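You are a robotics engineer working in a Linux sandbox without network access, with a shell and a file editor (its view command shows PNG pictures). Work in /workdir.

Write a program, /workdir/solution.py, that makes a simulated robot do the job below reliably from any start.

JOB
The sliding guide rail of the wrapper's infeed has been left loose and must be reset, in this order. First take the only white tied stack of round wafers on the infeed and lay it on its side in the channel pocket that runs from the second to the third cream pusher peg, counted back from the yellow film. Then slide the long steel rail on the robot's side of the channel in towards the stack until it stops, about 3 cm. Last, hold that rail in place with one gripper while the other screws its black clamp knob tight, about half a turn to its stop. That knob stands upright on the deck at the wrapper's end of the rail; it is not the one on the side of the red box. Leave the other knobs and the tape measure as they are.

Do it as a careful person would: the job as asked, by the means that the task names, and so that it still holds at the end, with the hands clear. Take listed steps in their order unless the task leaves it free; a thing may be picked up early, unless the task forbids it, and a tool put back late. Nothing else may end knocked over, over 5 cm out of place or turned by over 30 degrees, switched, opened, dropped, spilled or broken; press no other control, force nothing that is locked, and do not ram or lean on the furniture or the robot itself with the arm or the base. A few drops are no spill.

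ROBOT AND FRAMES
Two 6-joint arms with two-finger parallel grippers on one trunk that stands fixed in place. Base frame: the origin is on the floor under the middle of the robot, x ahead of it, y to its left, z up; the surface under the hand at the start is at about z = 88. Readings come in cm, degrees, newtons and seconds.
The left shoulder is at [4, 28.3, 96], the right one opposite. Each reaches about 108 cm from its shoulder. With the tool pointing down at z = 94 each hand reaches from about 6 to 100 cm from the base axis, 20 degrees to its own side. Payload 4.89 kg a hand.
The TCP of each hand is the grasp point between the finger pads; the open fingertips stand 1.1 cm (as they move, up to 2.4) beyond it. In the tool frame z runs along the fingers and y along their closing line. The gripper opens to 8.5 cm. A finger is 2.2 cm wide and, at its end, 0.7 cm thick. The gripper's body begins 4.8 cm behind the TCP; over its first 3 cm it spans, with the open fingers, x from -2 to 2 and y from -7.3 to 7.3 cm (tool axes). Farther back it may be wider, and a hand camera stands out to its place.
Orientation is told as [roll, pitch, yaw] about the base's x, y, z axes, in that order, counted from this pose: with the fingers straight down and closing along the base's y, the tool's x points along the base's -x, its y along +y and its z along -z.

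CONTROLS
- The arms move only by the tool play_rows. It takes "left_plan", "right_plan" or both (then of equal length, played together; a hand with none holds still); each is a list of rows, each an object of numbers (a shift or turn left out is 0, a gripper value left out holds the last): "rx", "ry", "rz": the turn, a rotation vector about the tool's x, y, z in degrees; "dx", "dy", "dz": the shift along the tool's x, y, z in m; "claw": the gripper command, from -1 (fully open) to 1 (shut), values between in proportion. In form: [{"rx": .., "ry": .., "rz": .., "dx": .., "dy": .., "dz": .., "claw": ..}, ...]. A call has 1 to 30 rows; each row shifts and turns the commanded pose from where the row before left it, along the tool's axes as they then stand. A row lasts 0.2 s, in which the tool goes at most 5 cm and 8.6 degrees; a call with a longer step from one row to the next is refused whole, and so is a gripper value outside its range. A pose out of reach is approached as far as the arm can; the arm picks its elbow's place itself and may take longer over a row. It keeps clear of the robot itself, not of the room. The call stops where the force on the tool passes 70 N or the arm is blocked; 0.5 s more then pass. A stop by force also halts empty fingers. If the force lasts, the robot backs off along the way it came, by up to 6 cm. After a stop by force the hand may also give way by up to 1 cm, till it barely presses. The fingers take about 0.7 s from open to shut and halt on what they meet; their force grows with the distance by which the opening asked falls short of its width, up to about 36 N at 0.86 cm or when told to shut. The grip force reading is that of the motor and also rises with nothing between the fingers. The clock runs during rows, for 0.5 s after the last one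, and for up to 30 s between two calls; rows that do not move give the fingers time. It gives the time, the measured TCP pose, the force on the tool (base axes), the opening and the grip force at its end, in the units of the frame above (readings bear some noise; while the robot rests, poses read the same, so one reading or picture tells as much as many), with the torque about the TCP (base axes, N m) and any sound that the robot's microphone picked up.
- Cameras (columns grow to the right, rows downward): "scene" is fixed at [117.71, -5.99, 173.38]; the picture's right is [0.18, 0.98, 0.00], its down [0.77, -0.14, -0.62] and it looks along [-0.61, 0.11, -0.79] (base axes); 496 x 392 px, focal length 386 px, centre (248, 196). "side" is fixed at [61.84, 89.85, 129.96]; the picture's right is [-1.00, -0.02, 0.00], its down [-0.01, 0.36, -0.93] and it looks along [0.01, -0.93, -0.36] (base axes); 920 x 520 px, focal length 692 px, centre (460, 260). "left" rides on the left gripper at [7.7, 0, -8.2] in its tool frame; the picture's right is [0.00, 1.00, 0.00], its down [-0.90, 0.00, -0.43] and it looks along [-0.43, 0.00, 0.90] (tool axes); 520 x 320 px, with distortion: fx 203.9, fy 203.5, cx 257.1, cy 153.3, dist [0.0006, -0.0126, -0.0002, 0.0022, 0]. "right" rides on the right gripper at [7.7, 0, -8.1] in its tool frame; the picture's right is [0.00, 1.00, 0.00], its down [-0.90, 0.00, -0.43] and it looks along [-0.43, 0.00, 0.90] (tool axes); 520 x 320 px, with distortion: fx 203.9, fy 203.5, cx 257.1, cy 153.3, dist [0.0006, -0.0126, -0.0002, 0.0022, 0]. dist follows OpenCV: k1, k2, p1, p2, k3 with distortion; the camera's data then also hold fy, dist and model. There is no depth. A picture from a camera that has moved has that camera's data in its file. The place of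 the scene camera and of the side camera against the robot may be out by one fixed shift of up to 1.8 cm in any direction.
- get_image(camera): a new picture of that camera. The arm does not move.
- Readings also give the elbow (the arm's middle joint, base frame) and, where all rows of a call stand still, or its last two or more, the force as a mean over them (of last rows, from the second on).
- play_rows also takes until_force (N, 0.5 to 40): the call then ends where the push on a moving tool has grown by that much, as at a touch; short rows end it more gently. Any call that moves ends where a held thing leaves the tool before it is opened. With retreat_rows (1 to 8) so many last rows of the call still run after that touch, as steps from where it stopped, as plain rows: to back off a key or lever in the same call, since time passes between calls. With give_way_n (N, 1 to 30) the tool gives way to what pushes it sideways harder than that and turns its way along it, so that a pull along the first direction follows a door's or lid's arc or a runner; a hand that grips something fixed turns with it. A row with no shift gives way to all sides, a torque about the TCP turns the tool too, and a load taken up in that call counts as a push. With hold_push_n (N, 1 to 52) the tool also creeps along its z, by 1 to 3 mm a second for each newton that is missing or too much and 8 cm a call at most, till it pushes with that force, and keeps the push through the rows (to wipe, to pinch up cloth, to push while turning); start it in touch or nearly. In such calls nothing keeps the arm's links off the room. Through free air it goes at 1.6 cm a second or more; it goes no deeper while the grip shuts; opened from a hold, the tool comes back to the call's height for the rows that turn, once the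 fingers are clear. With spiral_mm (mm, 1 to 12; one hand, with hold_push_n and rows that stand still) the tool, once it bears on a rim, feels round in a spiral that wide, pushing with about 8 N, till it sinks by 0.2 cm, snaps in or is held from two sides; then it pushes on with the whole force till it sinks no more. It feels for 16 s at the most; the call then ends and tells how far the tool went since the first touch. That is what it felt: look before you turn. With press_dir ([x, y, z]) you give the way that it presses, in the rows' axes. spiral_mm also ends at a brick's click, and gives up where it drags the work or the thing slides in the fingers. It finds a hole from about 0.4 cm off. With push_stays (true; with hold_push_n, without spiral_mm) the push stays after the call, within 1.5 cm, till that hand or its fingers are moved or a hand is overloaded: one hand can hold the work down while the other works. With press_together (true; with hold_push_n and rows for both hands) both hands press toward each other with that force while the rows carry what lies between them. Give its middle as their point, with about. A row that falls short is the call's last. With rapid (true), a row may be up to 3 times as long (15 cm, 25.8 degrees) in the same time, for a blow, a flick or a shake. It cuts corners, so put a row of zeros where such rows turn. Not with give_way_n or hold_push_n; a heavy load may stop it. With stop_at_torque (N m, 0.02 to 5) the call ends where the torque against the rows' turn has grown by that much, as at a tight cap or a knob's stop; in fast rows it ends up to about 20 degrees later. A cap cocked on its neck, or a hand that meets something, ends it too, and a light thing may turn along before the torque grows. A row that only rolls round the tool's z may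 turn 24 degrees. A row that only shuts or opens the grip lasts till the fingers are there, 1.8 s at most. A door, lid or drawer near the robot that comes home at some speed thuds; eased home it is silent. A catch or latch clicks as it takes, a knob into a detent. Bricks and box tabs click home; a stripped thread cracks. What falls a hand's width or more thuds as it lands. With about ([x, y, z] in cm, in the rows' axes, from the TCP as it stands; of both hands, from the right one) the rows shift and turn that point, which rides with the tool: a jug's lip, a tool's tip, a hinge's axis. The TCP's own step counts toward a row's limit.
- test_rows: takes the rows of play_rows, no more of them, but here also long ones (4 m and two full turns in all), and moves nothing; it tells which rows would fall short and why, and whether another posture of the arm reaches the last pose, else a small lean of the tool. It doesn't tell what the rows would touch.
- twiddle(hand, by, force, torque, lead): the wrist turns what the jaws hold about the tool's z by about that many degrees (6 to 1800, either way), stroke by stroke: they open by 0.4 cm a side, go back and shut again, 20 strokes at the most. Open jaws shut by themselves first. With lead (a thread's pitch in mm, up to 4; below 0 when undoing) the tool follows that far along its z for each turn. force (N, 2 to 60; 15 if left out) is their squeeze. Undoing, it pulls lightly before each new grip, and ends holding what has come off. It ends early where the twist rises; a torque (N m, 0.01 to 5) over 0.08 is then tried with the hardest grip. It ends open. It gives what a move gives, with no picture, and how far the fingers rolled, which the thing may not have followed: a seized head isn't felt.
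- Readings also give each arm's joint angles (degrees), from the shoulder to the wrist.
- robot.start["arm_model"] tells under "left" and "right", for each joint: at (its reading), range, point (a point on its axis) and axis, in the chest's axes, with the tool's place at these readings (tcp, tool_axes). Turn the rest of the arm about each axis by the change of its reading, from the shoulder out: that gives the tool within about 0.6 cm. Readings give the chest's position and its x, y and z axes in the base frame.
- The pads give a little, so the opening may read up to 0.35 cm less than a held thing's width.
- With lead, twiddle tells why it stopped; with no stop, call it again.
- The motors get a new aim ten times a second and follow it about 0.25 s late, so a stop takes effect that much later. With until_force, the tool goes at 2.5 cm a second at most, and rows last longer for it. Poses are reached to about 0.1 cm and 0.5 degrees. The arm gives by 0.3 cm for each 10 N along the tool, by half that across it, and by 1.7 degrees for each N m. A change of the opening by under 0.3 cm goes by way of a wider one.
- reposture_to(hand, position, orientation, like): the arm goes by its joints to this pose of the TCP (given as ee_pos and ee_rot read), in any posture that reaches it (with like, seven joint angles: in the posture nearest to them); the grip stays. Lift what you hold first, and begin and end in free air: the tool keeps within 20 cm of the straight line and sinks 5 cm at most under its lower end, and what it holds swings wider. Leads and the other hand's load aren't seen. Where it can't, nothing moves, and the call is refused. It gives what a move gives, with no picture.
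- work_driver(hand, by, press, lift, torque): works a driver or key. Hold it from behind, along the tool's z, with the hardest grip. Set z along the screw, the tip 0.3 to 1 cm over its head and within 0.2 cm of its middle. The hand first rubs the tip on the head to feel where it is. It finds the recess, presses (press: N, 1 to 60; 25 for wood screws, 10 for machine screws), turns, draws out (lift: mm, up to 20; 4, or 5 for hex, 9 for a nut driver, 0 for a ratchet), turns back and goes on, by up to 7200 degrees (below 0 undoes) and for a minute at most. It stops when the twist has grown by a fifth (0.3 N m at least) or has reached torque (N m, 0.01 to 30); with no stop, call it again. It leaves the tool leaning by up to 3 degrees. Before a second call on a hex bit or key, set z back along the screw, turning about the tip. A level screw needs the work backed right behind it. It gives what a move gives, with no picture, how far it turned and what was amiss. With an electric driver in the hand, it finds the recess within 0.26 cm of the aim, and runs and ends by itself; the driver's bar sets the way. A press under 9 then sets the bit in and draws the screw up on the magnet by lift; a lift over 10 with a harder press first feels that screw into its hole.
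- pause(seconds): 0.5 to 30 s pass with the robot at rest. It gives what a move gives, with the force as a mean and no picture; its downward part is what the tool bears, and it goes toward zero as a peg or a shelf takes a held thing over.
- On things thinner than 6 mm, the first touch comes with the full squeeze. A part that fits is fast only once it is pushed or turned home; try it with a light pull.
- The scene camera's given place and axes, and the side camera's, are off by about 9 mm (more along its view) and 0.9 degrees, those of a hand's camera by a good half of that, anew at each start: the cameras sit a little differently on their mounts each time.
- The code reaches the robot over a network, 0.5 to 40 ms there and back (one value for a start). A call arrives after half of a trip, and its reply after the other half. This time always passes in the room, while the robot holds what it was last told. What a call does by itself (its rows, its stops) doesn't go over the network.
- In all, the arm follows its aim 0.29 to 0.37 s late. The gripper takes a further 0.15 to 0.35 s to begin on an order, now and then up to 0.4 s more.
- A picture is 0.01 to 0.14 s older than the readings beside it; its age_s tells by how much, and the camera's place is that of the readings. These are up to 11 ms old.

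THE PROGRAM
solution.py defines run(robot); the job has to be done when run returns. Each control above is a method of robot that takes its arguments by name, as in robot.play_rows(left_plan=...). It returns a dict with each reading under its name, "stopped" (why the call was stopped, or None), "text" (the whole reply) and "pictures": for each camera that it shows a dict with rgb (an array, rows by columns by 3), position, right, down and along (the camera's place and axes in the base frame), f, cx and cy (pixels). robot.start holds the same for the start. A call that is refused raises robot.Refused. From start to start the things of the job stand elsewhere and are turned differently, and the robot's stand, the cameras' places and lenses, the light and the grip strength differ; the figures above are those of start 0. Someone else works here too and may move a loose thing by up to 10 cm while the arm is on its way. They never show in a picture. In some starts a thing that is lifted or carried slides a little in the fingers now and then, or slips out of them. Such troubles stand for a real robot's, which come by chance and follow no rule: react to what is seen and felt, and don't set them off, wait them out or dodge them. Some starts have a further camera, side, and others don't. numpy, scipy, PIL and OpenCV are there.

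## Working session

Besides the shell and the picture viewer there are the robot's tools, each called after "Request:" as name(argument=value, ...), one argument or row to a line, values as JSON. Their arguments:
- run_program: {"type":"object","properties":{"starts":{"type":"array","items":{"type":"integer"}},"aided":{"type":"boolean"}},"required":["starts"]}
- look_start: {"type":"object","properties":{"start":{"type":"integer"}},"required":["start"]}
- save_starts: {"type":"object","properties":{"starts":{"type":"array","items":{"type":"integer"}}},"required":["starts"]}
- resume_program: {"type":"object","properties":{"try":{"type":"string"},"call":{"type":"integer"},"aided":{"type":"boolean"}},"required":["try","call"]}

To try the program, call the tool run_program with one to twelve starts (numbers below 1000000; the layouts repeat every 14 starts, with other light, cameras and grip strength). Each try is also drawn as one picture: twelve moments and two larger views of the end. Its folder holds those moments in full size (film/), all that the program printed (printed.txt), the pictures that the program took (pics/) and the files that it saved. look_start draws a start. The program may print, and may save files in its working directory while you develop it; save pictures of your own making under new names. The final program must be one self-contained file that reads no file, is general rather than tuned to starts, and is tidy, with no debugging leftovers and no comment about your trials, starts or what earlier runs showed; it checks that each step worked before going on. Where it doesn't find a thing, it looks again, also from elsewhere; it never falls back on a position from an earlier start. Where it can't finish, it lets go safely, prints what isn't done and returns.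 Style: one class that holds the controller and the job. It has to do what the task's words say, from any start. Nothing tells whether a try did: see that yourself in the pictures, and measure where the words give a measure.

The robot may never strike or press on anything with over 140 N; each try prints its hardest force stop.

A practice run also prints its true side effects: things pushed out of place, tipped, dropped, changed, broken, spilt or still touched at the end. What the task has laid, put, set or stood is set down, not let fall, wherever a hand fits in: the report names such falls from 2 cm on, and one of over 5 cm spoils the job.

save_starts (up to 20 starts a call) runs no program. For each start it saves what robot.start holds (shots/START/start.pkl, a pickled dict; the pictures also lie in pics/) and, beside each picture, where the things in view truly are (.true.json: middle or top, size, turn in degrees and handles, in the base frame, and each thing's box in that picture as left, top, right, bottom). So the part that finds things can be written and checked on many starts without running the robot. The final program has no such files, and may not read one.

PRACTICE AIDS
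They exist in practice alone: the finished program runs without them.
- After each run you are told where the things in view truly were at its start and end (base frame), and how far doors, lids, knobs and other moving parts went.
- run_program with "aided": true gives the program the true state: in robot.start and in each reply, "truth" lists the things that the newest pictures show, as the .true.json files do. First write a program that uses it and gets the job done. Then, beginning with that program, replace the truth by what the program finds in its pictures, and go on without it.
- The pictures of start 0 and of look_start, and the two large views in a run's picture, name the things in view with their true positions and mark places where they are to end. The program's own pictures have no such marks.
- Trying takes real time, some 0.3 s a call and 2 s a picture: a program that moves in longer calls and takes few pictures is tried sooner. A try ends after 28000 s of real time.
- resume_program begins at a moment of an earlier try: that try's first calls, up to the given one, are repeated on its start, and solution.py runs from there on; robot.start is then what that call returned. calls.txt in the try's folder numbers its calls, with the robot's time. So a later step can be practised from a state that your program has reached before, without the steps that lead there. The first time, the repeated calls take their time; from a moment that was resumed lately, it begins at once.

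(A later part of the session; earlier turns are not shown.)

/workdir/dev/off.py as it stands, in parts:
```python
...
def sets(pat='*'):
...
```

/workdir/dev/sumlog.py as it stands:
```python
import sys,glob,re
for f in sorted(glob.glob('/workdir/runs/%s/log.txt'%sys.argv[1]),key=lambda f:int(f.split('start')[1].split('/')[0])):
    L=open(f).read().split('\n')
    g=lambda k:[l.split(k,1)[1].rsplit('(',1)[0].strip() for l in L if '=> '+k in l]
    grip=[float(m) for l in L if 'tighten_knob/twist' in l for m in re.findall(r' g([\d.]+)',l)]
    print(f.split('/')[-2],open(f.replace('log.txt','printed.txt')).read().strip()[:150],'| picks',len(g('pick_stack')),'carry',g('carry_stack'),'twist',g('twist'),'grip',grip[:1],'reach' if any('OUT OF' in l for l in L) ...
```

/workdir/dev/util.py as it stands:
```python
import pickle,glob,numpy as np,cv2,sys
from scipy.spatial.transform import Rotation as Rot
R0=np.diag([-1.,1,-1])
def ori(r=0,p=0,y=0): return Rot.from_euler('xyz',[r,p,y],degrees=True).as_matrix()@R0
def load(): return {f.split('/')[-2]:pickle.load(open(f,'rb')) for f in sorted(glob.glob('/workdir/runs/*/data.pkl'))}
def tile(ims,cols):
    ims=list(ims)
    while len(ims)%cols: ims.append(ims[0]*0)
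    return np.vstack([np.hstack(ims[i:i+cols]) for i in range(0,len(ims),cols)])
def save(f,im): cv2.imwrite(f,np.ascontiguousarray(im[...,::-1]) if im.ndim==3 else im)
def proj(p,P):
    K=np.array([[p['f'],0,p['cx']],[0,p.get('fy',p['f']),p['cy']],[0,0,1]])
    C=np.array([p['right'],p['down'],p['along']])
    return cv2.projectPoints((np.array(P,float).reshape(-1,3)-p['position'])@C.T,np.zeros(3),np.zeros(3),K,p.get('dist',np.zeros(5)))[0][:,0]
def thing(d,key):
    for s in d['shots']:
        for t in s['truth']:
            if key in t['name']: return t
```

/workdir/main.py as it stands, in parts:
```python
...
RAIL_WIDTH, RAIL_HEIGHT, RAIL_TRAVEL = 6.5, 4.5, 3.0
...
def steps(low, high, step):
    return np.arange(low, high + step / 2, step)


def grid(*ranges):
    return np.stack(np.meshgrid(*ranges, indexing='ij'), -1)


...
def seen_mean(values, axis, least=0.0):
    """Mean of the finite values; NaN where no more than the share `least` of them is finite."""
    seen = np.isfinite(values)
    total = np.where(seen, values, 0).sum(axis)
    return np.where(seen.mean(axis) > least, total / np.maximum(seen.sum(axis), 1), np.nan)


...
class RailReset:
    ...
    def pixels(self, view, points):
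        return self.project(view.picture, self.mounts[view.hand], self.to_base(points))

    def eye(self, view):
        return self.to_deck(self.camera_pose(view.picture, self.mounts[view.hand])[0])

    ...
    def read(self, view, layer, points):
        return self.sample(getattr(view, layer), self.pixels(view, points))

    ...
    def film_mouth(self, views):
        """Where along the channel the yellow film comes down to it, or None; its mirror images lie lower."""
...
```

Request:
run_program(
  starts=[15,16,17,19,8,9,10,11,12,13],
  aided=true,
)

```text
start 15: the program ran to its end; ended at 25 s after 24 calls; force stops 0; side effects: none; picture: runs/008_start15/film.png
truly, at the start (base frame, cm): fanned tied wafer stack middle [83.4, 36.8, 91.8], turned -134.0 degrees; head feed pocket top [85.0, -8.7, 88.0], turned -90.0 degrees; sliding guide rail middle [74.7, 41.2, 90.3], slid to 3.0 (shut 0.0, open 3.0); head clamp knob middle [67.8, -35.0, 90.6], turned to 170.0 degrees (shut 0.0, open 180.0); tape measure middle [69.6, 35.0, 91.4], turned -90.0 degrees
truly, at the end (base frame, cm): fanned tied wafer stack middle [83.4, 36.8, 91.8], turned -134.0 degrees; head feed pocket top [85.0, -8.7, 88.0], turned -90.0 degrees; sliding guide rail middle [74.7, 41.2, 90.3], slid to 3.0 (shut 0.0, open 3.0); head clamp knob middle [67.8, -35.0, 90.6], turned to 170.0 degrees (shut 0.0, open 180.0); tape measure middle [69.6, 35.0, 91.4], turned -90.0 degrees; chain pusher middle [85.0, 23.5, 88.2], slid to -0.0 (shut -10.4, open 0.4); chain pusher middle [85.0, -19.5, 88.2], slid to -0.0 (shut -10.4, open 0.4); chain pusher middle [85.0, 2.0, 88.2], slid to -0.0 (shut -10.4, open 0.4); chain pusher middle [85.0, -41.0, 88.2], slid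 to -0.0 (shut -10.4, open 0.4); chain pusher middle [85.0, 45.0, 88.2], slid to -0.0 (shut -10.4, open 0.4)
truly, parts that move: sliding guide rail slides from 0 (shut) to 30 (open) mm: 30 at the start, 30 to 30 on the way, 30 at the end; head clamp knob turns from 0 (shut) to 180 (open) degrees: 170 at the start, 170 to 170 on the way, 170 at the end; chain pusher slides from -104 (shut) to 4 (open) mm: -0 at the start, -0 to -0 on the way, -0 at the end
Stopped: the channel and the film were not found. Not done: lay the stack in its pocket, slide the rail in, tighten the knob.

start 16: the program ran to its end; ended at 141 s after 92 calls; force stops 0; side effects: none; picture: runs/008_start16/film.png
truly, at the start (base frame, cm): fanned tied wafer stack middle [84.6, 35.9, 91.7], turned -4.0 degrees; head feed pocket top [85.0, -13.7, 88.0], turned -90.0 degrees; sliding guide rail middle [74.7, 36.2, 90.3], slid to 3.0 (shut 0.0, open 3.0); head clamp knob middle [67.8, -40.0, 90.6], turned to 170.0 degrees (shut 0.0, open 180.0); tape measure middle [52.0, 26.5, 91.3], turned -90.0 degrees
truly, at the end (base frame, cm): fanned tied wafer stack middle [85.0, -12.8, 91.6], turned -90.0 degrees; head feed pocket top [85.0, -13.7, 88.0], turned -90.0 degrees; sliding guide rail middle [74.7, 36.2, 90.3], slid to 3.0 (shut 0.0, open 3.0); head clamp knob middle [67.8, -40.0, 90.6], turned to 170.0 degrees (shut 0.0, open 180.0); tape measure middle [52.0, 26.5, 91.3], turned -90.0 degrees; chain pusher middle [85.0, -24.5, 88.2], slid to -0.0 (shut -10.4, open 0.4); chain pusher middle [85.0, 40.0, 88.2], slid to -0.0 (shut -10.4, open 0.4); chain pusher middle [85.0, -46.0, 88.2], slid to -0.0 (shut -10.4, open 0.4); chain pusher middle [85.0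, 18.5, 88.2], slid to -0.0 (shut -10.4, open 0.4); heater switch middle [50.0, -66.0, 94.1], turned to 60.0 degrees (shut 0.0, open 60.0); start button middle [41.0, -65.0, 93.7], slid to -0.0 (shut 0.0, open 0.5); former width knob middle [73.6, -65.0, 94.0], turned to 0.0 degrees (shut 0.0, open 270.0); chain carrier middle [85.5, 28.1, 79.4], slid to 0.0 (shut -100.8, open 110.4); chain carrier middle [85.5, 18.5, 79.4], slid to 0.0 (shut -110.4, open 100.8); former cheek middle [80.4, -64.3, 92.4], slid to 0.0 (shut 0.0, open 1.2); chain pusher middle [85.0, -3.0, 88.2], slid to -0.0 (shut -10.4, open 0.4)
truly, parts that move: sliding guide rail slides from 0 (shut) to 30 (open) mm: 30 at the start, 30 to 30 on the way, 30 at the end; head clamp knob turns from 0 (shut) to 180 (open) degrees: 170 at the start, 170 to 170 on the way, 170 at the end; chain pusher slides from -104 (shut) to 4 (open) mm: -0 at the start, -0 to -0 on the way, -0 at the end; chain carrier slides from -1223 (shut) to 890 (open) mm: 0 at the start, 0 to 0 on the way, 0 at the end; chain carrier slides from -1104 (shut) to 1008 (open) mm: 0 at the start, 0 to 0 on the way, 0 at the end; former cheek slides from 0 (shut) to 12 (open) mm: 0 at the start, 0 to 0 on the way, 0 at the end; former width knob turns from 0 (shut) to 270 (open) degrees: 0 at the start, 0 to 0 on the way, 0 at the end; unwind roller turns from 0 (shut) to 360 (open) degrees: -0.1 at the start, -0.1 to -0.1 on the way, -0.1 at the end
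Stopped: the rail could not be gripped. Not done: slide the rail in, tighten the knob.

start 17: the program ran to its end; ended at 26 s after 24 calls; force stops 0; side effects: none; picture: runs/008_start17/film.png
truly, at the start (base frame, cm): fanned tied wafer stack middle [83.6, 37.8, 91.7], turned 93.0 degrees; head feed pocket top [85.0, -8.7, 88.0], turned -90.0 degrees; sliding guide rail middle [74.7, 41.2, 90.3], slid to 3.0 (shut 0.0, open 3.0); head clamp knob middle [67.8, -35.0, 90.6], turned to 170.0 degrees (shut 0.0, open 180.0); tape measure middle [45.4, 35.0, 91.3], turned -90.0 degrees
truly, at the end (base frame, cm): fanned tied wafer stack middle [83.6, 37.8, 91.7], turned 93.0 degrees; head feed pocket top [85.0, -8.7, 88.0], turned -90.0 degrees; sliding guide rail middle [74.7, 41.2, 90.3], slid to 3.0 (shut 0.0, open 3.0); head clamp knob middle [67.8, -35.0, 90.6], turned to 170.0 degrees (shut 0.0, open 180.0); tape measure middle [45.4, 35.0, 91.3], turned -90.0 degrees; chain pusher middle [85.0, 23.5, 88.2], slid to -0.0 (shut -10.4, open 0.4); chain pusher middle [85.0, -19.5, 88.2], slid to -0.0 (shut -10.4, open 0.4); chain pusher middle [85.0, 2.0, 88.2], slid to -0.0 (shut -10.4, open 0.4); chain pusher middle [85.0, -41.0, 88.2], slid to -0.0 (shut -10.4, open 0.4); chain pusher middle [85.0, 45.0, 88.2], slid to -0.0 (shut -10.4, open 0.4)
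truly, parts that move: sliding guide rail slides from 0 (shut) to 30 (open) mm: 30 at the start, 30 to 30 on the way, 30 at the end; head clamp knob turns from 0 (shut) to 180 (open) degrees: 170 at the start, 170 to 170 on the way, 170 at the end; chain pusher slides from -104 (shut) to 4 (open) mm: -0 at the start, -0 to -0 on the way, -0 at the end; chain carrier slides from -1008 (shut) to 1104 (open) mm: 0 at the start, 0 to 0 on the way, 0 at the end; chain carrier slides from -1438 (shut) to 675 (open) mm: 0 at the start, 0 to 0 on the way, 0 at the end; chain carrier slides from -1320 (shut) to 793 (open) mm: 0 at the start, 0 to 0 on the way, 0 at the end; chain carrier slides from -890 (shut) to 1223 (open) mm: 0 at the start, 0 to 0 on the way, 0 at the end; chain carrier slides from -1534 (shut) to 578 (open) mm: 0 at the start, 0 to 0 on the way, 0 at the end
Stopped: the channel and the film were not found. Not done: lay the stack in its pocket, slide the rail in, tighten the knob.

start 19: the program ran to its end; ended at 153 s after 89 calls; force stops 0; side effects: none; picture: runs/008_start19/film.png
truly, at the start (base frame, cm): fanned tied wafer stack middle [79.5, 19.4, 91.7], turned 0.0 degrees; head feed pocket top [80.0, -18.7, 88.0], turned -90.0 degrees; sliding guide rail middle [69.7, 31.2, 90.3], slid to 3.0 (shut 0.0, open 3.0); head clamp knob middle [62.8, -45.0, 90.6], turned to 170.0 degrees (shut 0.0, open 180.0); tape measure middle [47.0, 14.3, 91.3], turned -90.0 degrees; chain pusher middle [80.0, 13.5, 88.2], slid to -0.0 (shut -10.4, open 0.4); chain pusher middle [80.0, 35.0, 88.2], slid to -0.0 (shut -10.4, open 0.4)
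truly, at the end (base frame, cm): fanned tied wafer stack middle [80.0, -18.4, 91.6], turned 90.0 degrees; head feed pocket top [80.0, -18.7, 88.0], turned -90.0 degrees; sliding guide rail middle [72.7, 31.2, 90.3], slid to -0.0 (shut 0.0, open 3.0); head clamp knob middle [62.8, -45.0, 90.6], turned to -0.0 degrees (shut 0.0, open 180.0); tape measure middle [47.0, 14.3, 91.3], turned -90.0 degrees; chain pusher middle [80.0, 35.0, 88.2], slid to -0.0 (shut -10.4, open 0.4); chain pusher middle [80.0, -29.5, 88.2], slid to -0.0 (shut -10.4, open 0.4); chain pusher middle [80.0, -51.0, 88.2], slid to -0.0 (shut -10.4, open 0.4); chain pusher middle [80.0, 13.5, 88.2], slid to -0.0 (shut -10.4, open 0.4); heater switch middle [45.0, -71.0, 94.1], turned to 60.0 degrees (shut 0.0, open 60.0); start button middle [36.0, -70.0, 93.7], slid to -0.0 (shut 0.0, open 0.5); former width knob middle [68.6, -70.0, 94.0], turned to 0.0 degrees (shut 0.0, open 270.0); chain carrier middle [80.5, 23.1, 79.4], slid to 0.0 (shut -100.8, open 110.4); chain carrier middle [80.5, 35.0, 79.4], slid to 0.0 (shut -89.0, open 122.3); former cheek middle [75.4, -69.3, 92.4], slid to 0.0 (shut 0.0, open 1.2); chain carrier middle [80.5, 44.6, 79.4], slid to 0.0 (shut -79.3, open 132.0)
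truly, parts that move: sliding guide rail slides from 0 (shut) to 30 (open) mm: 30 at the start, -0 to 30 on the way, -0 at the end; head clamp knob turns from 0 (shut) to 180 (open) degrees: 170 at the start, -0 to 170 on the way, -0 at the end; chain pusher slides from -104 (shut) to 4 (open) mm: -0 at the start, -0 to -0 on the way, -0 at the end; former cheek slides from 0 (shut) to 12 (open) mm: 0 at the start, 0 to 0 on the way, 0 at the end; former width knob turns from 0 (shut) to 270 (open) degrees: 0 at the start, 0 to 0 on the way, 0 at the end; unwind roller turns from 0 (shut) to 360 (open) degrees: -0.1 at the start, -0.1 to -0.1 on the way, -0.1 at the end; heater switch turns from 0 (shut) to 60 (open) degrees: 60 at the start, 60 to 60 on the way, 60 at the end; start button slides from 0 (shut) to 5 (open) mm: -0 at the start, -0 to -0 on the way, -0 at the end
Done.

start 8: the program ran to its end; ended at 152 s after 89 calls; force stops 0; side effects: none; picture: runs/008_start8/film.png
truly, at the start (base frame, cm): fanned tied wafer stack middle [79.1, 33.6, 91.7], turned -71.0 degrees; head feed pocket top [80.0, -8.7, 88.0], turned -90.0 degrees; sliding guide rail middle [69.7, 41.2, 90.3], slid to 3.0 (shut 0.0, open 3.0); head clamp knob middle [62.8, -35.0, 90.6], turned to 170.0 degrees (shut 0.0, open 180.0); tape measure middle [41.5, 35.0, 91.3], turned -90.0 degrees; chain pusher middle [80.0, 23.5, 88.2], slid to -0.0 (shut -10.4, open 0.4); chain pusher middle [80.0, 2.0, 88.2], slid to -0.0 (shut -10.4, open 0.4)
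truly, at the end (base frame, cm): fanned tied wafer stack middle [80.0, -8.7, 91.6], turned -90.0 degrees; head feed pocket top [80.0, -8.7, 88.0], turned -90.0 degrees; sliding guide rail middle [72.7, 41.2, 90.3], slid to 0.0 (shut 0.0, open 3.0); head clamp knob middle [62.8, -35.0, 90.6], turned to -0.0 degrees (shut 0.0, open 180.0); tape measure middle [41.5, 35.0, 91.3], turned -90.0 degrees; chain pusher middle [80.0, 45.0, 88.2], slid to -0.0 (shut -10.4, open 0.4); chain pusher middle [80.0, -19.5, 88.2], slid to -0.0 (shut -10.4, open 0.4); chain pusher middle [80.0, -41.0, 88.2], slid to -0.0 (shut -10.4, open 0.4); chain pusher middle [80.0, 23.5, 88.2], slid to -0.0 (shut -10.4, open 0.4); heater switch middle [45.0, -61.0, 94.1], turned to 60.0 degrees (shut 0.0, open 60.0); start button middle [36.0, -60.0, 93.7], slid to -0.0 (shut 0.0, open 0.5); former width knob middle [68.6, -60.0, 94.0], turned to 0.0 degrees (shut 0.0, open 270.0); chain carrier middle [80.5, 33.1, 79.4], slid to 0.0 (shut -100.8, open 110.4); chain carrier middle [80.5, 45.0, 79.4], slid to 0.0 (shut -89.0, open 122.3); chain pusher middle [80.0, 33.1, 78.2], slid to -0.0 (shut -0.4, open 10.4); chain carrier middle [80.4, -19.5, 79.4], slid to 0.0 (shut -153.4, open 57.8)
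truly, parts that move: sliding guide rail slides from 0 (shut) to 30 (open) mm: 30 at the start, 0 to 30 on the way, 0 at the end; head clamp knob turns from 0 (shut) to 180 (open) degrees: 170 at the start, -0 to 170 on the way, -0 at the end; chain pusher slides from -104 (shut) to 4 (open) mm: -0 at the start, -0 to -0 on the way, -0 at the end; chain carrier slides from -1008 (shut) to 1104 (open) mm: 0 at the start, 0 to 0 on the way, 0 at the end; chain pusher slides from -4 (shut) to 104 (open) mm: -0 at the start, -0 to -0 on the way, -0 at the end; chain carrier slides from -1320 (shut) to 793 (open) mm: 0 at the start, 0 to 0 on the way, 0 at the end; chain carrier slides from -1104 (shut) to 1008 (open) mm: 0 at the start, 0 to 0 on the way, 0 at the end; chain carrier slides from -890 (shut) to 1223 (open) mm: 0 at the start, 0 to 0 on the way, 0 at the end
the stack is not seen in its pocket

start 9: the program ran to its end; ended at 173 s after 104 calls; force stops 0; side effects: none; picture: runs/008_start9/film.png
truly, at the start (base frame, cm): fanned tied wafer stack middle [78.7, 24.4, 91.7], turned -175.0 degrees; head feed pocket top [80.0, -13.7, 88.0], turned -90.0 degrees; sliding guide rail middle [69.7, 36.3, 90.3], slid to 3.0 (shut 0.0, open 3.0); head clamp knob middle [62.8, -40.0, 90.6], turned to 170.0 degrees (shut 0.0, open 180.0); tape measure middle [47.0, 24.8, 91.3], turned -90.0 degrees
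truly, at the end (base frame, cm): fanned tied wafer stack middle [79.9, -13.6, 91.6], turned -90.0 degrees; head feed pocket top [80.0, -13.7, 88.0], turned -90.0 degrees; sliding guide rail middle [72.7, 36.3, 90.3], slid to -0.0 (shut 0.0, open 3.0); head clamp knob middle [62.8, -40.0, 90.6], turned to 1.9 degrees (shut 0.0, open 180.0); tape measure middle [47.0, 24.8, 91.3], turned -90.0 degrees; chain pusher middle [80.0, 40.1, 88.2], slid to -0.0 (shut -10.4, open 0.4); chain pusher middle [80.0, -24.4, 88.2], slid to -0.0 (shut -10.4, open 0.4); chain pusher middle [80.0, -45.9, 88.2], slid to -0.0 (shut -10.4, open 0.4); chain pusher middle [80.0, 18.6, 88.2], slid to -0.0 (shut -10.4, open 0.4); heater switch middle [45.1, -66.0, 94.1], turned to 60.0 degrees (shut 0.0, open 60.0); start button middle [36.0, -65.0, 93.7], slid to -0.0 (shut 0.0, open 0.5); former width knob middle [68.7, -65.0, 94.0], turned to 0.0 degrees (shut 0.0, open 270.0); wafer crumb middle [82.1, 50.0, 88.1], turned -65.0 degrees; chain carrier middle [80.5, 28.2, 79.4], slid to 0.0 (shut -100.8, open 110.4); chain pusher middle [80.0, 28.2, 78.2], slid to -0.0 (shut -0.4, open 10.4); chain carrier middle [80.5, 18.6, 79.4], slid to 0.0 (shut -110.4, open 100.8)
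truly, parts that move: sliding guide rail slides from 0 (shut) to 30 (open) mm: 30 at the start, -0 to 30 on the way, -0 at the end; head clamp knob turns from 0 (shut) to 180 (open) degrees: 170 at the start, 1.9 to 170 on the way, 1.9 at the end; chain pusher slides from -104 (shut) to 4 (open) mm: -0 at the start, -0 to -0 on the way, -0 at the end; chain carrier slides from -1320 (shut) to 793 (open) mm: 0 at the start, 0 to 0 on the way, 0 at the end; chain carrier slides from -1008 (shut) to 1104 (open) mm: 0 at the start, 0 to 0 on the way, 0 at the end; chain carrier slides from -1438 (shut) to 675 (open) mm: 0 at the start, 0 to 0 on the way, 0 at the end; chain pusher slides from -4 (shut) to 104 (open) mm: -0 at the start, -0 to -0 on the way, -0 at the end; chain carrier slides from -1223 (shut) to 890 (open) mm: 0 at the start, 0 to 0 on the way, 0 at the end
the stack is not seen in its pocket

start 10: the program ran to its end; ended at 233 s after 143 calls; force stops 0; side effects: none; picture: runs/008_start10/film.png
truly, at the start (base frame, cm): fanned tied wafer stack middle [78.5, 12.0, 91.7], turned 57.0 degrees; head feed pocket top [80.0, -13.7, 88.0], turned -90.0 degrees; sliding guide rail middle [69.7, 36.3, 90.3], slid to 3.0 (shut 0.0, open 3.0); head clamp knob middle [62.8, -40.0, 90.6], turned to 170.0 degrees (shut 0.0, open 180.0); tape measure middle [32.3, 29.7, 91.3], turned -90.0 degrees; chain pusher middle [80.0, 18.5, 88.2], slid to -0.0 (shut -10.4, open 0.4); chain pusher middle [80.0, -24.5, 88.2], slid to -0.0 (shut -10.4, open 0.4); chain pusher middle [80.0, -3.0, 88.2], slid to -0.0 (shut -10.4, open 0.4); chain pusher middle [80.0, -46.0, 88.2], slid to -0.0 (shut -10.4, open 0.4); heater switch middle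 [45.0, -66.0, 94.1], turned to 60.0 degrees (shut 0.0, open 60.0)
truly, at the end (base frame, cm): fanned tied wafer stack middle [80.0, -13.6, 91.6], turned 90.0 degrees; head feed pocket top [80.0, -13.7, 88.0], turned -90.0 degrees; sliding guide rail middle [72.7, 36.3, 90.3], slid to -0.0 (shut 0.0, open 3.0); head clamp knob middle [62.8, -40.0, 90.6], turned to 1.3 degrees (shut 0.0, open 180.0); tape measure middle [32.3, 29.7, 91.3], turned -90.0 degrees; chain pusher middle [80.0, -24.5, 88.2], slid to -0.0 (shut -10.4, open 0.4); chain pusher middle [80.0, -46.0, 88.2], slid to -0.0 (shut -10.4, open 0.4); chain pusher middle [80.0, 18.5, 88.2], slid to -0.0 (shut -10.4, open 0.4); heater switch middle [45.0, -66.0, 94.1], turned to 60.0 degrees (shut 0.0, open 60.0); start button middle [36.0, -65.0, 93.7], slid to -0.0 (shut 0.0, open 0.5); former width knob middle [68.7, -65.0, 94.0], turned to 0.0 degrees (shut 0.0, open 270.0); chain carrier middle [80.4, -36.3, 79.4], slid to 0.0 (shut -165.3, open 46.0); chain carrier middle [80.5, 28.2, 79.4], slid to 0.0 (shut -100.8, open 110.4); chain carrier middle [80.4, -24.5, 79.4], slid to 0.0 (shut -153.4, open 57.8); chain carrier middle [80.5, 18.5, 79.4], slid to 0.0 (shut -110.4, open 100.8); former cheek middle [75.4, -64.3, 92.4], slid to 0.0 (shut 0.0, open 1.2)
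truly, parts that move: sliding guide rail slides from 0 (shut) to 30 (open) mm: 30 at the start, -0 to 30 on the way, -0 at the end; head clamp knob turns from 0 (shut) to 180 (open) degrees: 170 at the start, 1.3 to 170 on the way, 1.3 at the end; chain pusher slides from -104 (shut) to 4 (open) mm: -0 at the start, -0 to -0 on the way, -0 at the end; heater switch turns from 0 (shut) to 60 (open) degrees: 60 at the start, 60 to 60 on the way, 60 at the end; chain carrier slides from -1008 (shut) to 1104 (open) mm: 0 at the start, 0 to 0 on the way, 0 at the end; chain carrier slides from -1438 (shut) to 675 (open) mm: 0 at the start, 0 to 0 on the way, 0 at the end; chain carrier slides from -1223 (shut) to 890 (open) mm: 0 at the start, 0 to 0 on the way, 0 at the end; chain carrier slides from -1104 (shut) to 1008 (open) mm: 0 at the start, 0 to 0 on the way, 0 at the end
the stack is not seen in its pocket

start 11: the program ran to its end; ended at 222 s after 139 calls; force stops 0; side effects: none; picture: runs/008_start11/film.png
truly, at the start (base frame, cm): fanned tied wafer stack middle [73.4, 33.7, 91.7], turned -99.0 degrees; head feed pocket top [75.0, -13.7, 88.0], turned -90.0 degrees; sliding guide rail middle [64.7, 36.2, 90.3], slid to 3.0 (shut 0.0, open 3.0); head clamp knob middle [57.8, -40.0, 90.6], turned to 170.0 degrees (shut 0.0, open 180.0); chain pusher middle [75.0, 18.5, 88.2], slid to -0.0 (shut -10.4, open 0.4); chain pusher middle [75.0, -24.5, 88.2], slid to -0.0 (shut -10.4, open 0.4); tape measure middle [42.0, 47.9, 91.3], turned -90.0 degrees; chain pusher middle [75.0, 40.0, 88.2], slid to -0.0 (shut -10.4, open 0.4); chain pusher middle [75.0, -3.0, 88.2], slid to -0.0 (shut -10.4, open 0.4)
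truly, at the end (base frame, cm): fanned tied wafer stack middle [75.0, -13.4, 91.6], turned -90.0 degrees; head feed pocket top [75.0, -13.7, 88.0], turned -90.0 degrees; sliding guide rail middle [64.7, 36.2, 90.3], slid to 3.0 (shut 0.0, open 3.0); head clamp knob middle [57.8, -40.0, 90.6], turned to 170.0 degrees (shut 0.0, open 180.0); tape measure middle [42.0, 47.9, 91.3], turned -90.0 degrees; chain pusher middle [75.0, 40.0, 88.2], slid to -0.0 (shut -10.4, open 0.4); chain pusher middle [75.0, -24.5, 88.2], slid to -0.0 (shut -10.4, open 0.4); chain pusher middle [75.0, 18.5, 88.2], slid to -0.0 (shut -10.4, open 0.4); chain pusher middle [75.0, -46.0, 88.2], slid to -0.0 (shut -10.4, open 0.4); heater switch middle [40.0, -66.0, 94.1], turned to 60.0 degrees (shut 0.0, open 60.0); start button middle [31.0, -65.0, 93.7], slid to -0.0 (shut 0.0, open 0.5); former width knob middle [63.6, -65.0, 94.0], turned to 0.0 degrees (shut 0.0, open 270.0); chain carrier middle [75.5, 28.1, 79.4], slid to 0.0 (shut -100.8, open 110.4); chain carrier middle [75.5, 18.5, 79.4], slid to 0.0 (shut -110.4, open 100.8); former cheek middle [70.4, -64.3, 92.4], slid to 0.0 (shut 0.0, open 1.2); chain pusher middle [75.0, 61.5, 88.2], slid to -0.0 (shut -10.4, open 0.4)
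truly, parts that move: sliding guide rail slides from 0 (shut) to 30 (open) mm: 30 at the start, 30 to 30 on the way, 30 at the end; head clamp knob turns from 0 (shut) to 180 (open) degrees: 170 at the start, 170 to 170 on the way, 170 at the end; chain pusher slides from -104 (shut) to 4 (open) mm: -0 at the start, -0 to -0 on the way, -0 at the end; former cheek slides from 0 (shut) to 12 (open) mm: 0 at the start, 0 to 0 on the way, 0 at the end; former width knob turns from 0 (shut) to 270 (open) degrees: 0 at the start, 0 to 0 on the way, 0 at the end; unwind roller turns from 0 (shut) to 360 (open) degrees: -0.1 at the start, -0.1 to -0.1 on the way, -0.1 at the end; heater switch turns from 0 (shut) to 60 (open) degrees: 60 at the start, 60 to 60 on the way, 60 at the end; start button slides from 0 (shut) to 5 (open) mm: -0 at the start, -0 to -0 on the way, -0 at the end
Stopped: the rail could not be gripped. Not done: slide the rail in, tighten the knob.

start 12: the program ran to its end; ended at 183 s after 106 calls; force stops 0; side effects: none; picture: runs/008_start12/film.png
truly, at the start (base frame, cm): fanned tied wafer stack middle [73.2, 19.4, 91.7], turned 99.0 degrees; head feed pocket top [75.0, -18.7, 88.0], turned -90.0 degrees; sliding guide rail middle [64.7, 31.3, 90.3], slid to 3.0 (shut 0.0, open 3.0); head clamp knob middle [57.8, -45.0, 90.6], turned to 170.0 degrees (shut 0.0, open 180.0); tape measure middle [35.6, 24.4, 91.3], turned -94.0 degrees; chain pusher middle [75.0, -29.5, 88.2], slid to -0.0 (shut -10.4, open 0.4); chain pusher middle [75.0, 13.5, 88.2], slid to -0.0 (shut -10.4, open 0.4); chain pusher middle [75.0, -8.0, 88.2], slid to -0.0 (shut -10.4, open 0.4)
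truly, at the end (base frame, cm): fanned tied wafer stack middle [75.1, -18.5, 91.6], turned 90.0 degrees; head feed pocket top [75.0, -18.7, 88.0], turned -90.0 degrees; sliding guide rail middle [67.7, 31.3, 90.3], slid to 0.0 (shut 0.0, open 3.0); head clamp knob middle [57.8, -45.0, 90.6], turned to 0.0 degrees (shut 0.0, open 180.0); tape measure middle [35.6, 24.4, 91.3], turned -94.0 degrees; heater switch middle [40.0, -71.0, 94.1], turned to 60.0 degrees (shut 0.0, open 60.0); start button middle [31.0, -70.0, 93.7], slid to -0.0 (shut 0.0, open 0.5); former width knob middle [63.7, -70.0, 94.0], turned to 0.0 degrees (shut 0.0, open 270.0); chain pusher middle [75.0, -51.0, 88.2], slid to -0.0 (shut -10.4, open 0.4); chain pusher middle [75.0, 13.5, 88.2], slid to -0.0 (shut -10.4, open 0.4); chain pusher middle [75.0, 35.0, 88.2], slid to -0.0 (shut -10.4, open 0.4); chain pusher middle [75.0, -29.5, 88.2], slid to -0.0 (shut -10.4, open 0.4); former cheek middle [70.4, -69.3, 92.4], slid to 0.0 (shut 0.0, open 1.2); chain carrier middle [75.4, -41.3, 79.4], slid to 0.0 (shut -165.3, open 46.0); chain carrier middle [75.4, 23.2, 79.4], slid to 0.0 (shut -100.8, open 110.4); chain pusher middle [75.0, 23.2, 78.2], slid to -0.0 (shut -0.4, open 10.4)
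truly, parts that move: sliding guide rail slides from 0 (shut) to 30 (open) mm: 30 at the start, -0 to 30 on the way, 0 at the end; head clamp knob turns from 0 (shut) to 180 (open) degrees: 170 at the start, -0 to 170 on the way, 0 at the end; chain pusher slides from -104 (shut) to 4 (open) mm: -0 at the start, -0 to -0 on the way, -0 at the end; chain carrier slides from -1320 (shut) to 793 (open) mm: 0 at the start, 0 to 0 on the way, 0 at the end; chain carrier slides from -1223 (shut) to 890 (open) mm: 0 at the start, 0 to 0 on the way, 0 at the end; chain carrier slides from -1008 (shut) to 1104 (open) mm: 0 at the start, 0 to 0 on the way, 0 at the end; chain carrier slides from -1438 (shut) to 675 (open) mm: 0 at the start, 0 to 0 on the way, 0 at the end; chain pusher slides from -4 (shut) to 104 (open) mm: -0 at the start, -0 to -0 on the way, -0 at the end
the stack is not seen in its pocket

start 13: the program ran to its end; ended at 360 s after 207 calls; force stops 0; side effects: none; picture: runs/008_start13/film.png
truly, at the start (base frame, cm): fanned tied wafer stack middle [75.0, 29.6, 91.6], turned -90.0 degrees; head feed pocket top [75.0, -18.7, 88.0], turned -90.0 degrees; sliding guide rail middle [64.7, 31.3, 90.3], slid to 3.0 (shut 0.0, open 3.0); head clamp knob middle [57.8, -45.0, 90.6], turned to 170.0 degrees (shut 0.0, open 180.0); tape measure middle [31.8, 24.5, 91.3], turned -92.0 degrees; chain pusher middle [75.0, 13.6, 88.2], slid to -0.0 (shut -10.4, open 0.4); chain pusher middle [75.0, -29.4, 88.2], slid to -0.0 (shut -10.4, open 0.4); chain pusher middle [75.0, 35.1, 88.2], slid to -0.0 (shut -10.4, open 0.4); chain pusher middle [75.0, -7.9, 88.2], slid to -0.0 (shut -10.4, open 0.4)
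truly, at the end (base frame, cm): fanned tied wafer stack middle [75.0, 29.6, 91.6], turned -90.0 degrees; head feed pocket top [75.0, -18.7, 88.0], turned -90.0 degrees; sliding guide rail middle [64.7, 31.3, 90.3], slid to 3.0 (shut 0.0, open 3.0); head clamp knob middle [57.8, -45.0, 90.6], turned to 170.0 degrees (shut 0.0, open 180.0); tape measure middle [31.8, 24.5, 91.3], turned -92.0 degrees; chain pusher middle [75.0, -29.4, 88.2], slid to -0.0 (shut -10.4, open 0.4); chain pusher middle [75.0, 35.1, 88.2], slid to -0.0 (shut -10.4, open 0.4); chain pusher middle [75.0, -50.9, 88.2], slid to -0.0 (shut -10.4, open 0.4); heater switch middle [40.1, -71.0, 94.1], turned to 60.0 degrees (shut 0.0, open 60.0); chain pusher middle [75.0, 13.6, 88.2], slid to -0.0 (shut -10.4, open 0.4); former width knob middle [63.7, -70.0, 94.0], turned to 0.0 degrees (shut 0.0, open 270.0); start button middle [31.0, -70.0, 93.7], slid to -0.0 (shut 0.0, open 0.5); chain carrier middle [75.5, 35.1, 79.4], slid to 0.0 (shut -89.0, open 122.3); former cheek middle [70.5, -69.3, 92.4], slid to 0.0 (shut 0.0, open 1.2); chain carrier middle [75.5, 13.6, 79.4], slid to 0.0 (shut -110.4, open 100.8); chain carrier middle [75.5, -19.8, 79.4], slid to 0.0 (shut -143.8, open 67.5)
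truly, parts that move: sliding guide rail slides from 0 (shut) to 30 (open) mm: 30 at the start, 30 to 30 on the way, 30 at the end; head clamp knob turns from 0 (shut) to 180 (open) degrees: 170 at the start, 170 to 170 on the way, 170 at the end; chain pusher slides from -104 (shut) to 4 (open) mm: -0 at the start, -0 to -0 on the way, -0 at the end; former cheek slides from 0 (shut) to 12 (open) mm: 0 at the start, 0 to 0 on the way, 0 at the end; former width knob turns from 0 (shut) to 270 (open) degrees: 0 at the start, 0 to 0 on the way, 0 at the end; unwind roller turns from 0 (shut) to 360 (open) degrees: -0.1 at the start, -0.1 to -0.1 on the way, -0.1 at the end; heater switch turns from 0 (shut) to 60 (open) degrees: 60 at the start, 60 to 60 on the way, 60 at the end; start button slides from 0 (shut) to 5 (open) mm: -0 at the start, -0 to -0 on the way, -0 at the end
Stopped: the stack could not be laid in the pocket. Not done: lay the stack in its pocket, slide the rail in, tighten the knob.
```

```bash
cd /workdir
python dev/sumlog.py '008*' | cut -c1-260; for n in 15 17; do grep '=>' runs/008_start$n/log.txt | cut -c1-100; done; for n in 16 11; do grep -E 'find_rail_edge|align' runs/008_start$n/log.txt | cut -c1-100;  grep -E 'grip_rail/(approach|grip)' runs/008_start$n/log.txt | grep -v TEXT | head -5 | cut -c1-175; done; grep -E '=> (fit_stack|pick_stack|find_rail)' runs/008_start13/log.txt | head -8 | cut -c1-120;  grep -E 'pick_stack/(approach|grip)' runs/008_start13/log.txt | grep -v 'TEXT\|settle' | head -4 | cut -c1-175
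```

```text
008_start8 the stack is not seen in its pocket | picks 1 carry ['True'] twist ['0.4', '0.58'] grip [28.9] 
008_start9 the stack is not seen in its pocket | picks 1 carry ['True'] twist ['0.31', '0.32', '0.3', '0.56'] grip [22.3] 
008_start10 the stack is not seen in its pocket | picks 3 carry ['True', 'True'] twist ['0.33', '0.32', '0.39', '0.49'] grip [20.0] 
008_start11 Stopped: the rail could not be gripped. Not done: slide the rail in, tighten the knob. | picks 5 carry ['True'] twist [] grip [] 
008_start12 the stack is not seen in its pocket | picks 2 carry ['True'] twist ['0.38', '0.41'] grip [28.1] 
008_start13 Stopped: the stack could not be laid in the pocket. Not done: lay the stack in its pocket, slide the rail in, tighten the knob. | picks 10 carry [] twist [] grip [] 
008_start15 Stopped: the channel and the film were not found. Not done: lay the stack in its pocket, slide the rail in, tighten the knob. | picks 0 carry [] twist [] grip [] 
008_start16 Stopped: the rail could not be gripped. Not done: slide the rail in, tighten the knob. | picks 1 carry ['True'] twist [] grip [] 
008_start17 Stopped: the channel and the film were not found. Not done: lay the stack in its pocket, slide the rail in, tighten the knob. | picks 0 carry [] twist [] grip [] 
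008_start19 Done. | picks 1 carry ['True'] twist ['0.52', '0.63'] grip [28.8] 
   => align_with_slot (False, array([ 0.,  0., 88.]), np.float64(0.0)) (1.0s)
   => align_with_slot (False, array([ 0.,  0., 88.]), np.float64(0.0)) (1.3s)
   => align_with_slot (False, array([ 0.,  0., 88.]), np.float64(0.0)) (1.9s)
   => align_with_slot (False, array([ 0.,  0., 88.]), np.float64(0.0)) (1.0s)
   => align_with_slot (False, array([ 0.,  0., 88.]), np.float64(0.0)) (1.8s)
   => align_with_slot (False, array([ 0.,  0., 88.]), np.float64(0.0)) (3.0s)
   => align_with_slot (False, array([ 0.,  0., 88.]), np.float64(0.0)) (1.1s)
   => align_with_slot (True, array([85.06,  0.  , 88.  ]), np.float64(0.0)) (2.0s)
   => align_with_slot (True, array([85.06,  0.  , 88.  ]), np.float64(0.19999959384368746)) (0.1s)
   => find_rail_edge -3.049999999999809 (0.0s)
 104.3 slide_rail/grip_rail/approach/feel/move {'until_force': 5.0} l [78.79, 2.87, 94.99] [-0.2, 0.1, 90.1] F[0.3, -0.4, 0.5] T[0.04, 0.01, -0.03] w8.52 g0.1  
 105.3 slide_rail/grip_rail/approach/settle {'seconds': 0.5} l [78.79, 2.87, 95.01] [-0.3, 0.1, 90.1] F[0.0, 0.9, -0.9] T[-0.02, 0.0, 0.01] w8.52 g0.2 r [76.73, -18.07, 99.81]
 106.9 slide_rail/grip_rail/approach/feel/move {'until_force': 5.0} l [78.65, 3.01, 93.59] [-0.1, 0.1, 90.1] F[1.5, 0.2, 1.9] T[0.02, 0.06, -0.02] w8.52 g0.1 stopped in row 5 
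 108.0 slide_rail/grip_rail/approach/feel/move/settle {'seconds': 0.5} l [78.64, 3.01, 93.61] [-0.2, 0.1, 90.1] F[0.0, 0.1, 0.2] T[0.03, -0.01, -0.02] w8.52 g0.2 r [76.73, -18
 116.8 slide_rail/grip_rail/approach/feel/move {'until_force': 5.0} l [78.81, 8.03, 95.15] [0.2, -0.3, 90.4] F[0.6, 0.3, 0.4] T[0.02, 0.01, 0.0] w8.52 g0.0  
   => align_with_slot (True, array([75.04,  0.  , 88.  ]), np.float64(0.0)) (1.1s)
   => align_with_slot (True, array([75.11, -0.  , 88.  ]), np.float64(-2.220446049250313e-16)) (0.2s
   => find_rail_edge -3.0999999999998096 (0.0s)
 186.5 slide_rail/grip_rail/approach/feel/move {'until_force': 5.0} l [68.78, 3.29, 95.48] [-0.1, -0.1, 90.1] F[0.7, 0.4, -0.7] T[-0.02, -0.01, 0.04] w8.50 g0.0  
 187.5 slide_rail/grip_rail/approach/settle {'seconds': 0.5} l [68.78, 3.3, 95.5] [-0.1, -0.1, 90.1] F[0.9, 0.4, 0.7] T[0.03, 0.01, -0.01] w8.50 g0.1 r [66.82, -16.91, 100.2] 
 189.3 slide_rail/grip_rail/approach/feel/move {'until_force': 5.0} l [68.76, 3.3, 93.58] [0.0, -0.1, 90.1] F[-0.5, 0.0, 0.3] T[-0.01, 0.02, -0.04] w8.50 g0.2 stopped in row 6
 190.3 slide_rail/grip_rail/approach/feel/move/settle {'seconds': 0.5} l [68.83, 3.25, 93.56] [-0.1, -0.1, 90.1] F[0.5, -0.3, 0.8] T[0.03, -0.03, -0.02] w8.50 g0.0 r [66.82, -
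 198.6 slide_rail/grip_rail/approach/feel/move {'until_force': 5.0} l [68.8, 8.49, 95.14] [-0.1, -0.1, 90.1] F[-1.0, -0.2, 0.2] T[0.0, 0.0, -0.01] w8.50 g0.0  
   => find_rail_edge -3.0999999999998096 (0.0s)
   => fit_stack (array([75.15, 29.53, 91.7 ]), array([  3.7 , -89.69,   0.  ]), 0.6) (3.3s)
   => fit_stack (array([74.99, 29.5 , 91.7 ]), array([  3.7 , -93.12,   0.  ]), 0.68) (1.1s)
   => fit_stack (array([74.8 , 29.75, 91.7 ]), array([  3.7 , -88.12,   0.  ]), 0.92) (0.9s)
   => fit_stack (array([74.96, 29.72, 91.7 ]), array([  3.7 , -88.75,   0.  ]), 0.76) (1.8s)
   => pick_stack None (8.2s)
   => fit_stack (array([75.15, 29.59, 91.7 ]), array([  3.7, -90. ,   0. ]), 0.68) (0.8s)
   => fit_stack (array([74.77, 29.78, 91.7 ]), array([  3.7, -90. ,   0. ]), 0.88) (0.6s)
  43.1 lay_stack/pick_stack/grip {} l [76.67, 27.49, 100.59] [-14.1, -0.2, -92.8] F[-0.5, -0.6, -0.3] T[0.02, 0.0, -0.01] w8.25 g0.1  
  47.2 lay_stack/pick_stack/approach/feel/move {'until_force': 5.0} l [75.28, 31.67, 95.32] [-13.9, 0.0, -89.2] F[0.2, 0.4, -0.7] T[-0.01, 0.0, 0.01] w8.25 g0.1  
  49.4 lay_stack/pick_stack/approach/feel/move {'until_force': 5.0} l [75.21, 31.67, 94.72] [-13.6, 0.0, -88.7] F[-0.6, -0.5, 2.3] T[-0.02, -0.09, 0.06] w8.25 g0.7 stopped in 
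  75.9 lay_stack/pick_stack/grip {} l [75.9, 29.49, 101.33] [-6.1, 0.1, -89.9] F[-0.3, 0.0, -0.1] T[-0.03, 0.0, 0.0] w8.24 g0.0  
```

```bash
cd /workdir && cat > /tmp/v.py <<'E'
import sys; sys.path.insert(0,'/workdir/dev')
from off import *
ims=[]
for n,j,vs in sets('008*'):
    if n.split('start')[1] not in ('13','16','8','11'): continue
    ov=[v for v in vs if 'survey' in v.tag][-4:]
    ins=[v for v in vs if 'inspect' in v.tag]
    row=[]
    for v in [vs[1],ov[0],ov[1]]+([ins[0]] if ins else [[v for v in vs if 'find_stack' in v.tag][-1]]):
        y=j.eye(v)[1]
        P=grid(steps(-18,8,0.1),steps(y-19,y+19,0.1),[4.5])[:,:,0]
        px=j.pixels(v,P).astype(np.float32)
        im=cv2.remap(v.picture['rgb'],px[...,0],px[...,1],cv2.INTER_CUBIC)
        for x in (-13.5,-7,4.1): im[int((x+18)*10),:12]=(0,255,0)
        row.append(im)
    ims+=row
save('/tmp/m.png',tile(ims,4))
E
python /tmp/v.py
```

```text
(no output)
```

View /tmp/m.png

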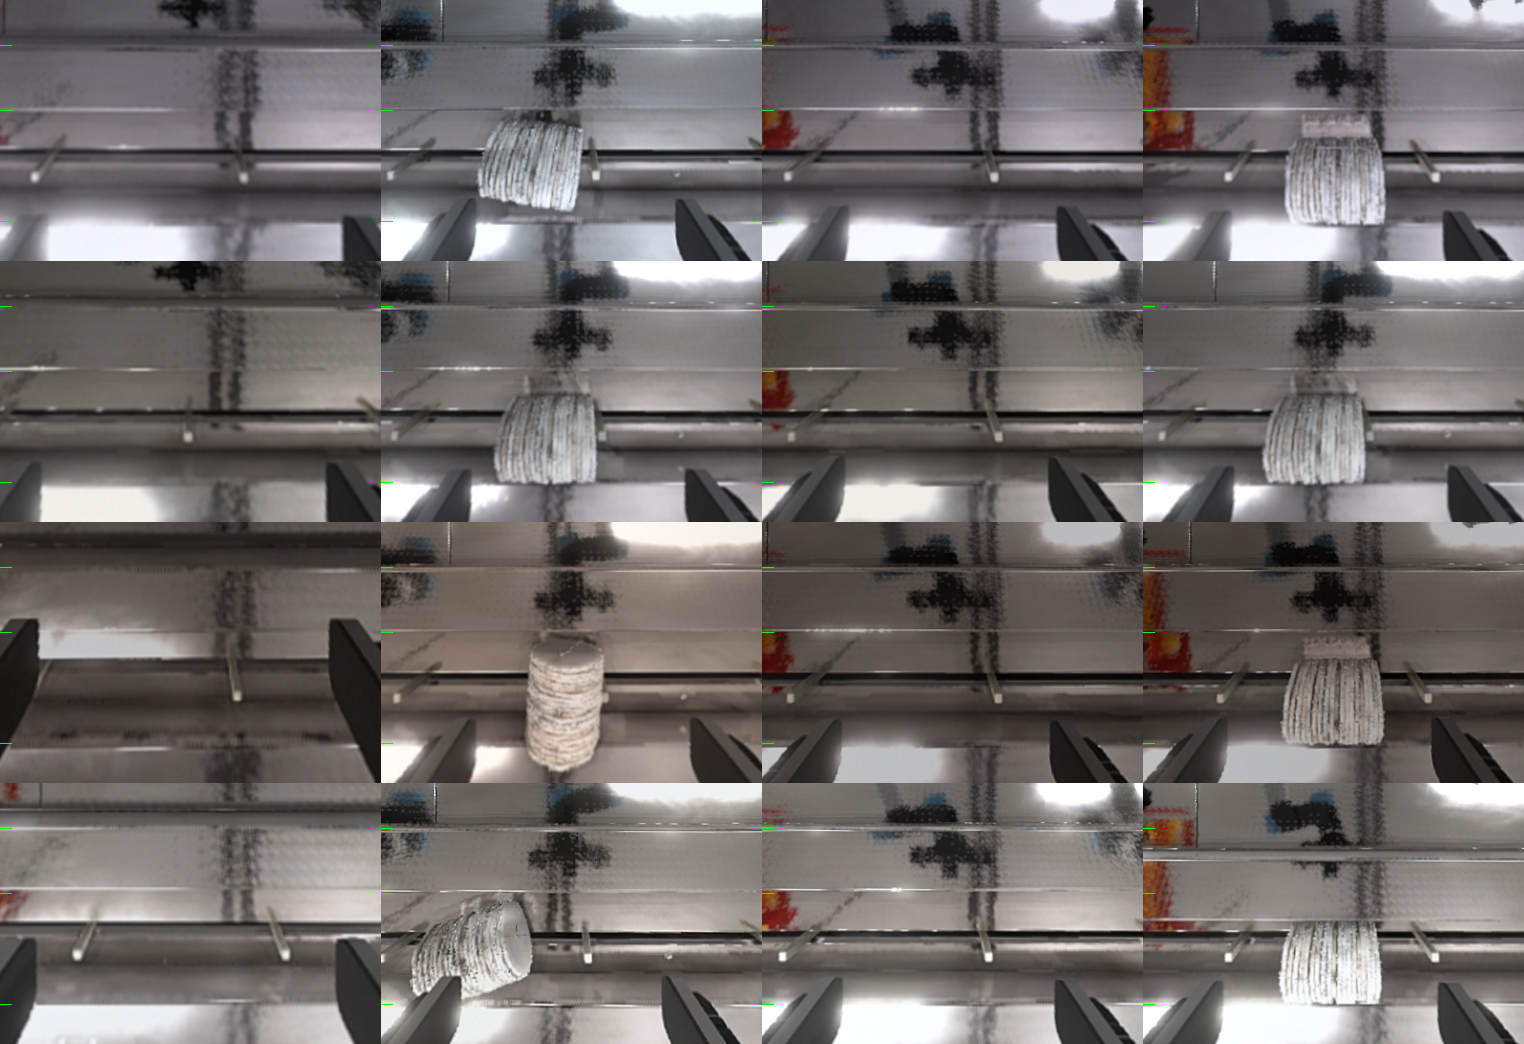

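```bash
cd /workdir && cat > /tmp/v.py <<'E'
import sys; sys.path.insert(0,'/workdir/dev')
from off import *
def rail(self,views):
        xs = steps(-16.5, -2.5, 0.05)
        points = grid(xs, steps(self.pegs[1] - 10, self.pegs[3], 0.5), [RAIL_HEIGHT])[:, :, 0]
        level = np.hstack([self.read(view, 'level', points) for view in views])
        sides = [seen_mean((level[7:-7] - beside).clip(-0.1, 0.1), 1) for beside in (level[:-14], level[14:])]
        ridge = np.nan_to_num(np.minimum(*sides)).clip(0)
        x=xs[7:-7]
        a=np.where(x<-9,ridge,0).argmax(); b=np.where((x>-8)&(x<-3.6),ridge,0).argmax()
        w=126
        sm=np.convolve(ridge,np.hanning(9)/4,'same')
        sc=np.sqrt(sm[w:]*sm[:-w]); k=sc.argmax()
        return '%.2f %.3f %.2f %.3f | %.2f %.3f/%.3f'%(x[a],ridge[a],x[b],ridge[b],x[w+k],sc[k],sc[abs(np.arange(len(sc))-k)>16].max())
def slot(self,v):
    xs=steps(-25,15,.1)
    points = grid(xs, steps(-45, 55, 1.0), [0.0])[:, :, 0]
    level = self.read(v, 'level', points)
    darker = np.minimum(level[:-24], level[24:] + 0.2) - level[6:-18]
    score = np.nan_to_num(seen_mean(darker.clip(-0.2, 0.9), 1, 0.15)); x=xs[6:-18]
    return '%.2f/%.2f'%(score[abs(x+.4)<.5].max(),score[abs(x)>2].max())
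for n,j,vs in sets('00[78]*'):
    sv=[v for v in vs if 'survey' in v.tag]; ins=[v for v in vs if 'inspect' in v.tag]
    print(n,j.xc,'slot',*[slot(j,v) for v in sv[:4]],'film',j.film_mouth(sv[3:4]) and j.film_mouth(sv[3:4])-j.yk,end=' ')
    if len(vs)>len(sv): print('rail',rail(j,sv[-4:]),'   ',rail(j,ins) if ins else '',end='')
    print()
E
python /tmp/v.py
```

```text
007_start0 80.0 slot 0.42/0.37 0.67/0.38 0.33/0.32 0.38/0.24 film -23.0 rail -13.25 0.053 -7.35 0.060 | -7.15 0.015/0.000     
007_start4 80.0 slot 0.56/0.32 0.62/0.29 0.44/0.25 0.29/0.22 film -19.0 rail -13.15 0.040 -7.15 0.053 | -7.10 0.014/0.000     
008_start10 80.0 slot 0.59/0.43 0.51/0.37 0.40/0.34 0.35/0.21 film -17.0 rail -13.35 0.048 -7.25 0.066 | -7.15 0.026/0.000     -10.75 0.027 -4.35 0.047 | -4.40 0.029/0.003
008_start11 75.0 slot 0.68/0.21 0.66/0.15 0.63/0.21 0.60/0.27 film -17.0 rail -13.25 0.025 -7.20 0.050 | -7.10 0.022/0.000     
008_start12 75.0 slot 0.69/0.24 0.67/0.20 0.67/0.36 0.69/0.37 film None rail -13.40 0.047 -7.35 0.056 | -7.20 0.025/0.000     -10.80 0.015 -4.40 0.037 | -4.45 0.009/0.004
008_start13 75.0 slot 0.67/0.28 0.67/0.30 0.65/0.34 0.77/0.45 film -18.0 rail -13.20 0.082 -7.25 0.054 | -7.10 0.021/0.000     
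008_start15 85.0 slot 0.07/0.13 0.20/0.13 0.07/0.14 0.10/0.14 film -17.0 
008_start16 85.0 slot 0.32/0.33 0.38/0.33 0.26/0.21 0.32/0.20 film -18.0 rail -13.15 0.079 -7.15 0.074 | -7.05 0.026/0.000     
008_start17 85.0 slot 0.28/0.33 0.30/0.32 0.15/0.20 0.20/0.20 film -17.0 
008_start19 80.0 slot 0.70/0.32 0.58/0.35 0.51/0.39 0.41/0.30 film -16.0 rail -13.40 0.084 -7.30 0.046 | -7.20 0.027/0.000     -10.40 0.074 -4.30 0.030 | -4.25 0.015/0.001
008_start8 80.0 slot 0.66/0.36 0.61/0.35 0.46/0.42 0.36/0.29 film -17.0 rail -13.35 0.075 -7.30 0.053 | -7.20 0.024/0.000     -10.30 0.032 -4.50 0.050 | -4.50 0.023/0.013
008_start9 80.0 slot 0.43/0.24 0.55/0.24 0.33/0.19 0.20/0.25 film -18.0 rail -13.30 0.054 -7.35 0.066 | -7.20 0.017/0.001     -9.65 0.013 -4.45 0.047 | -3.45 0.009/0.003
```

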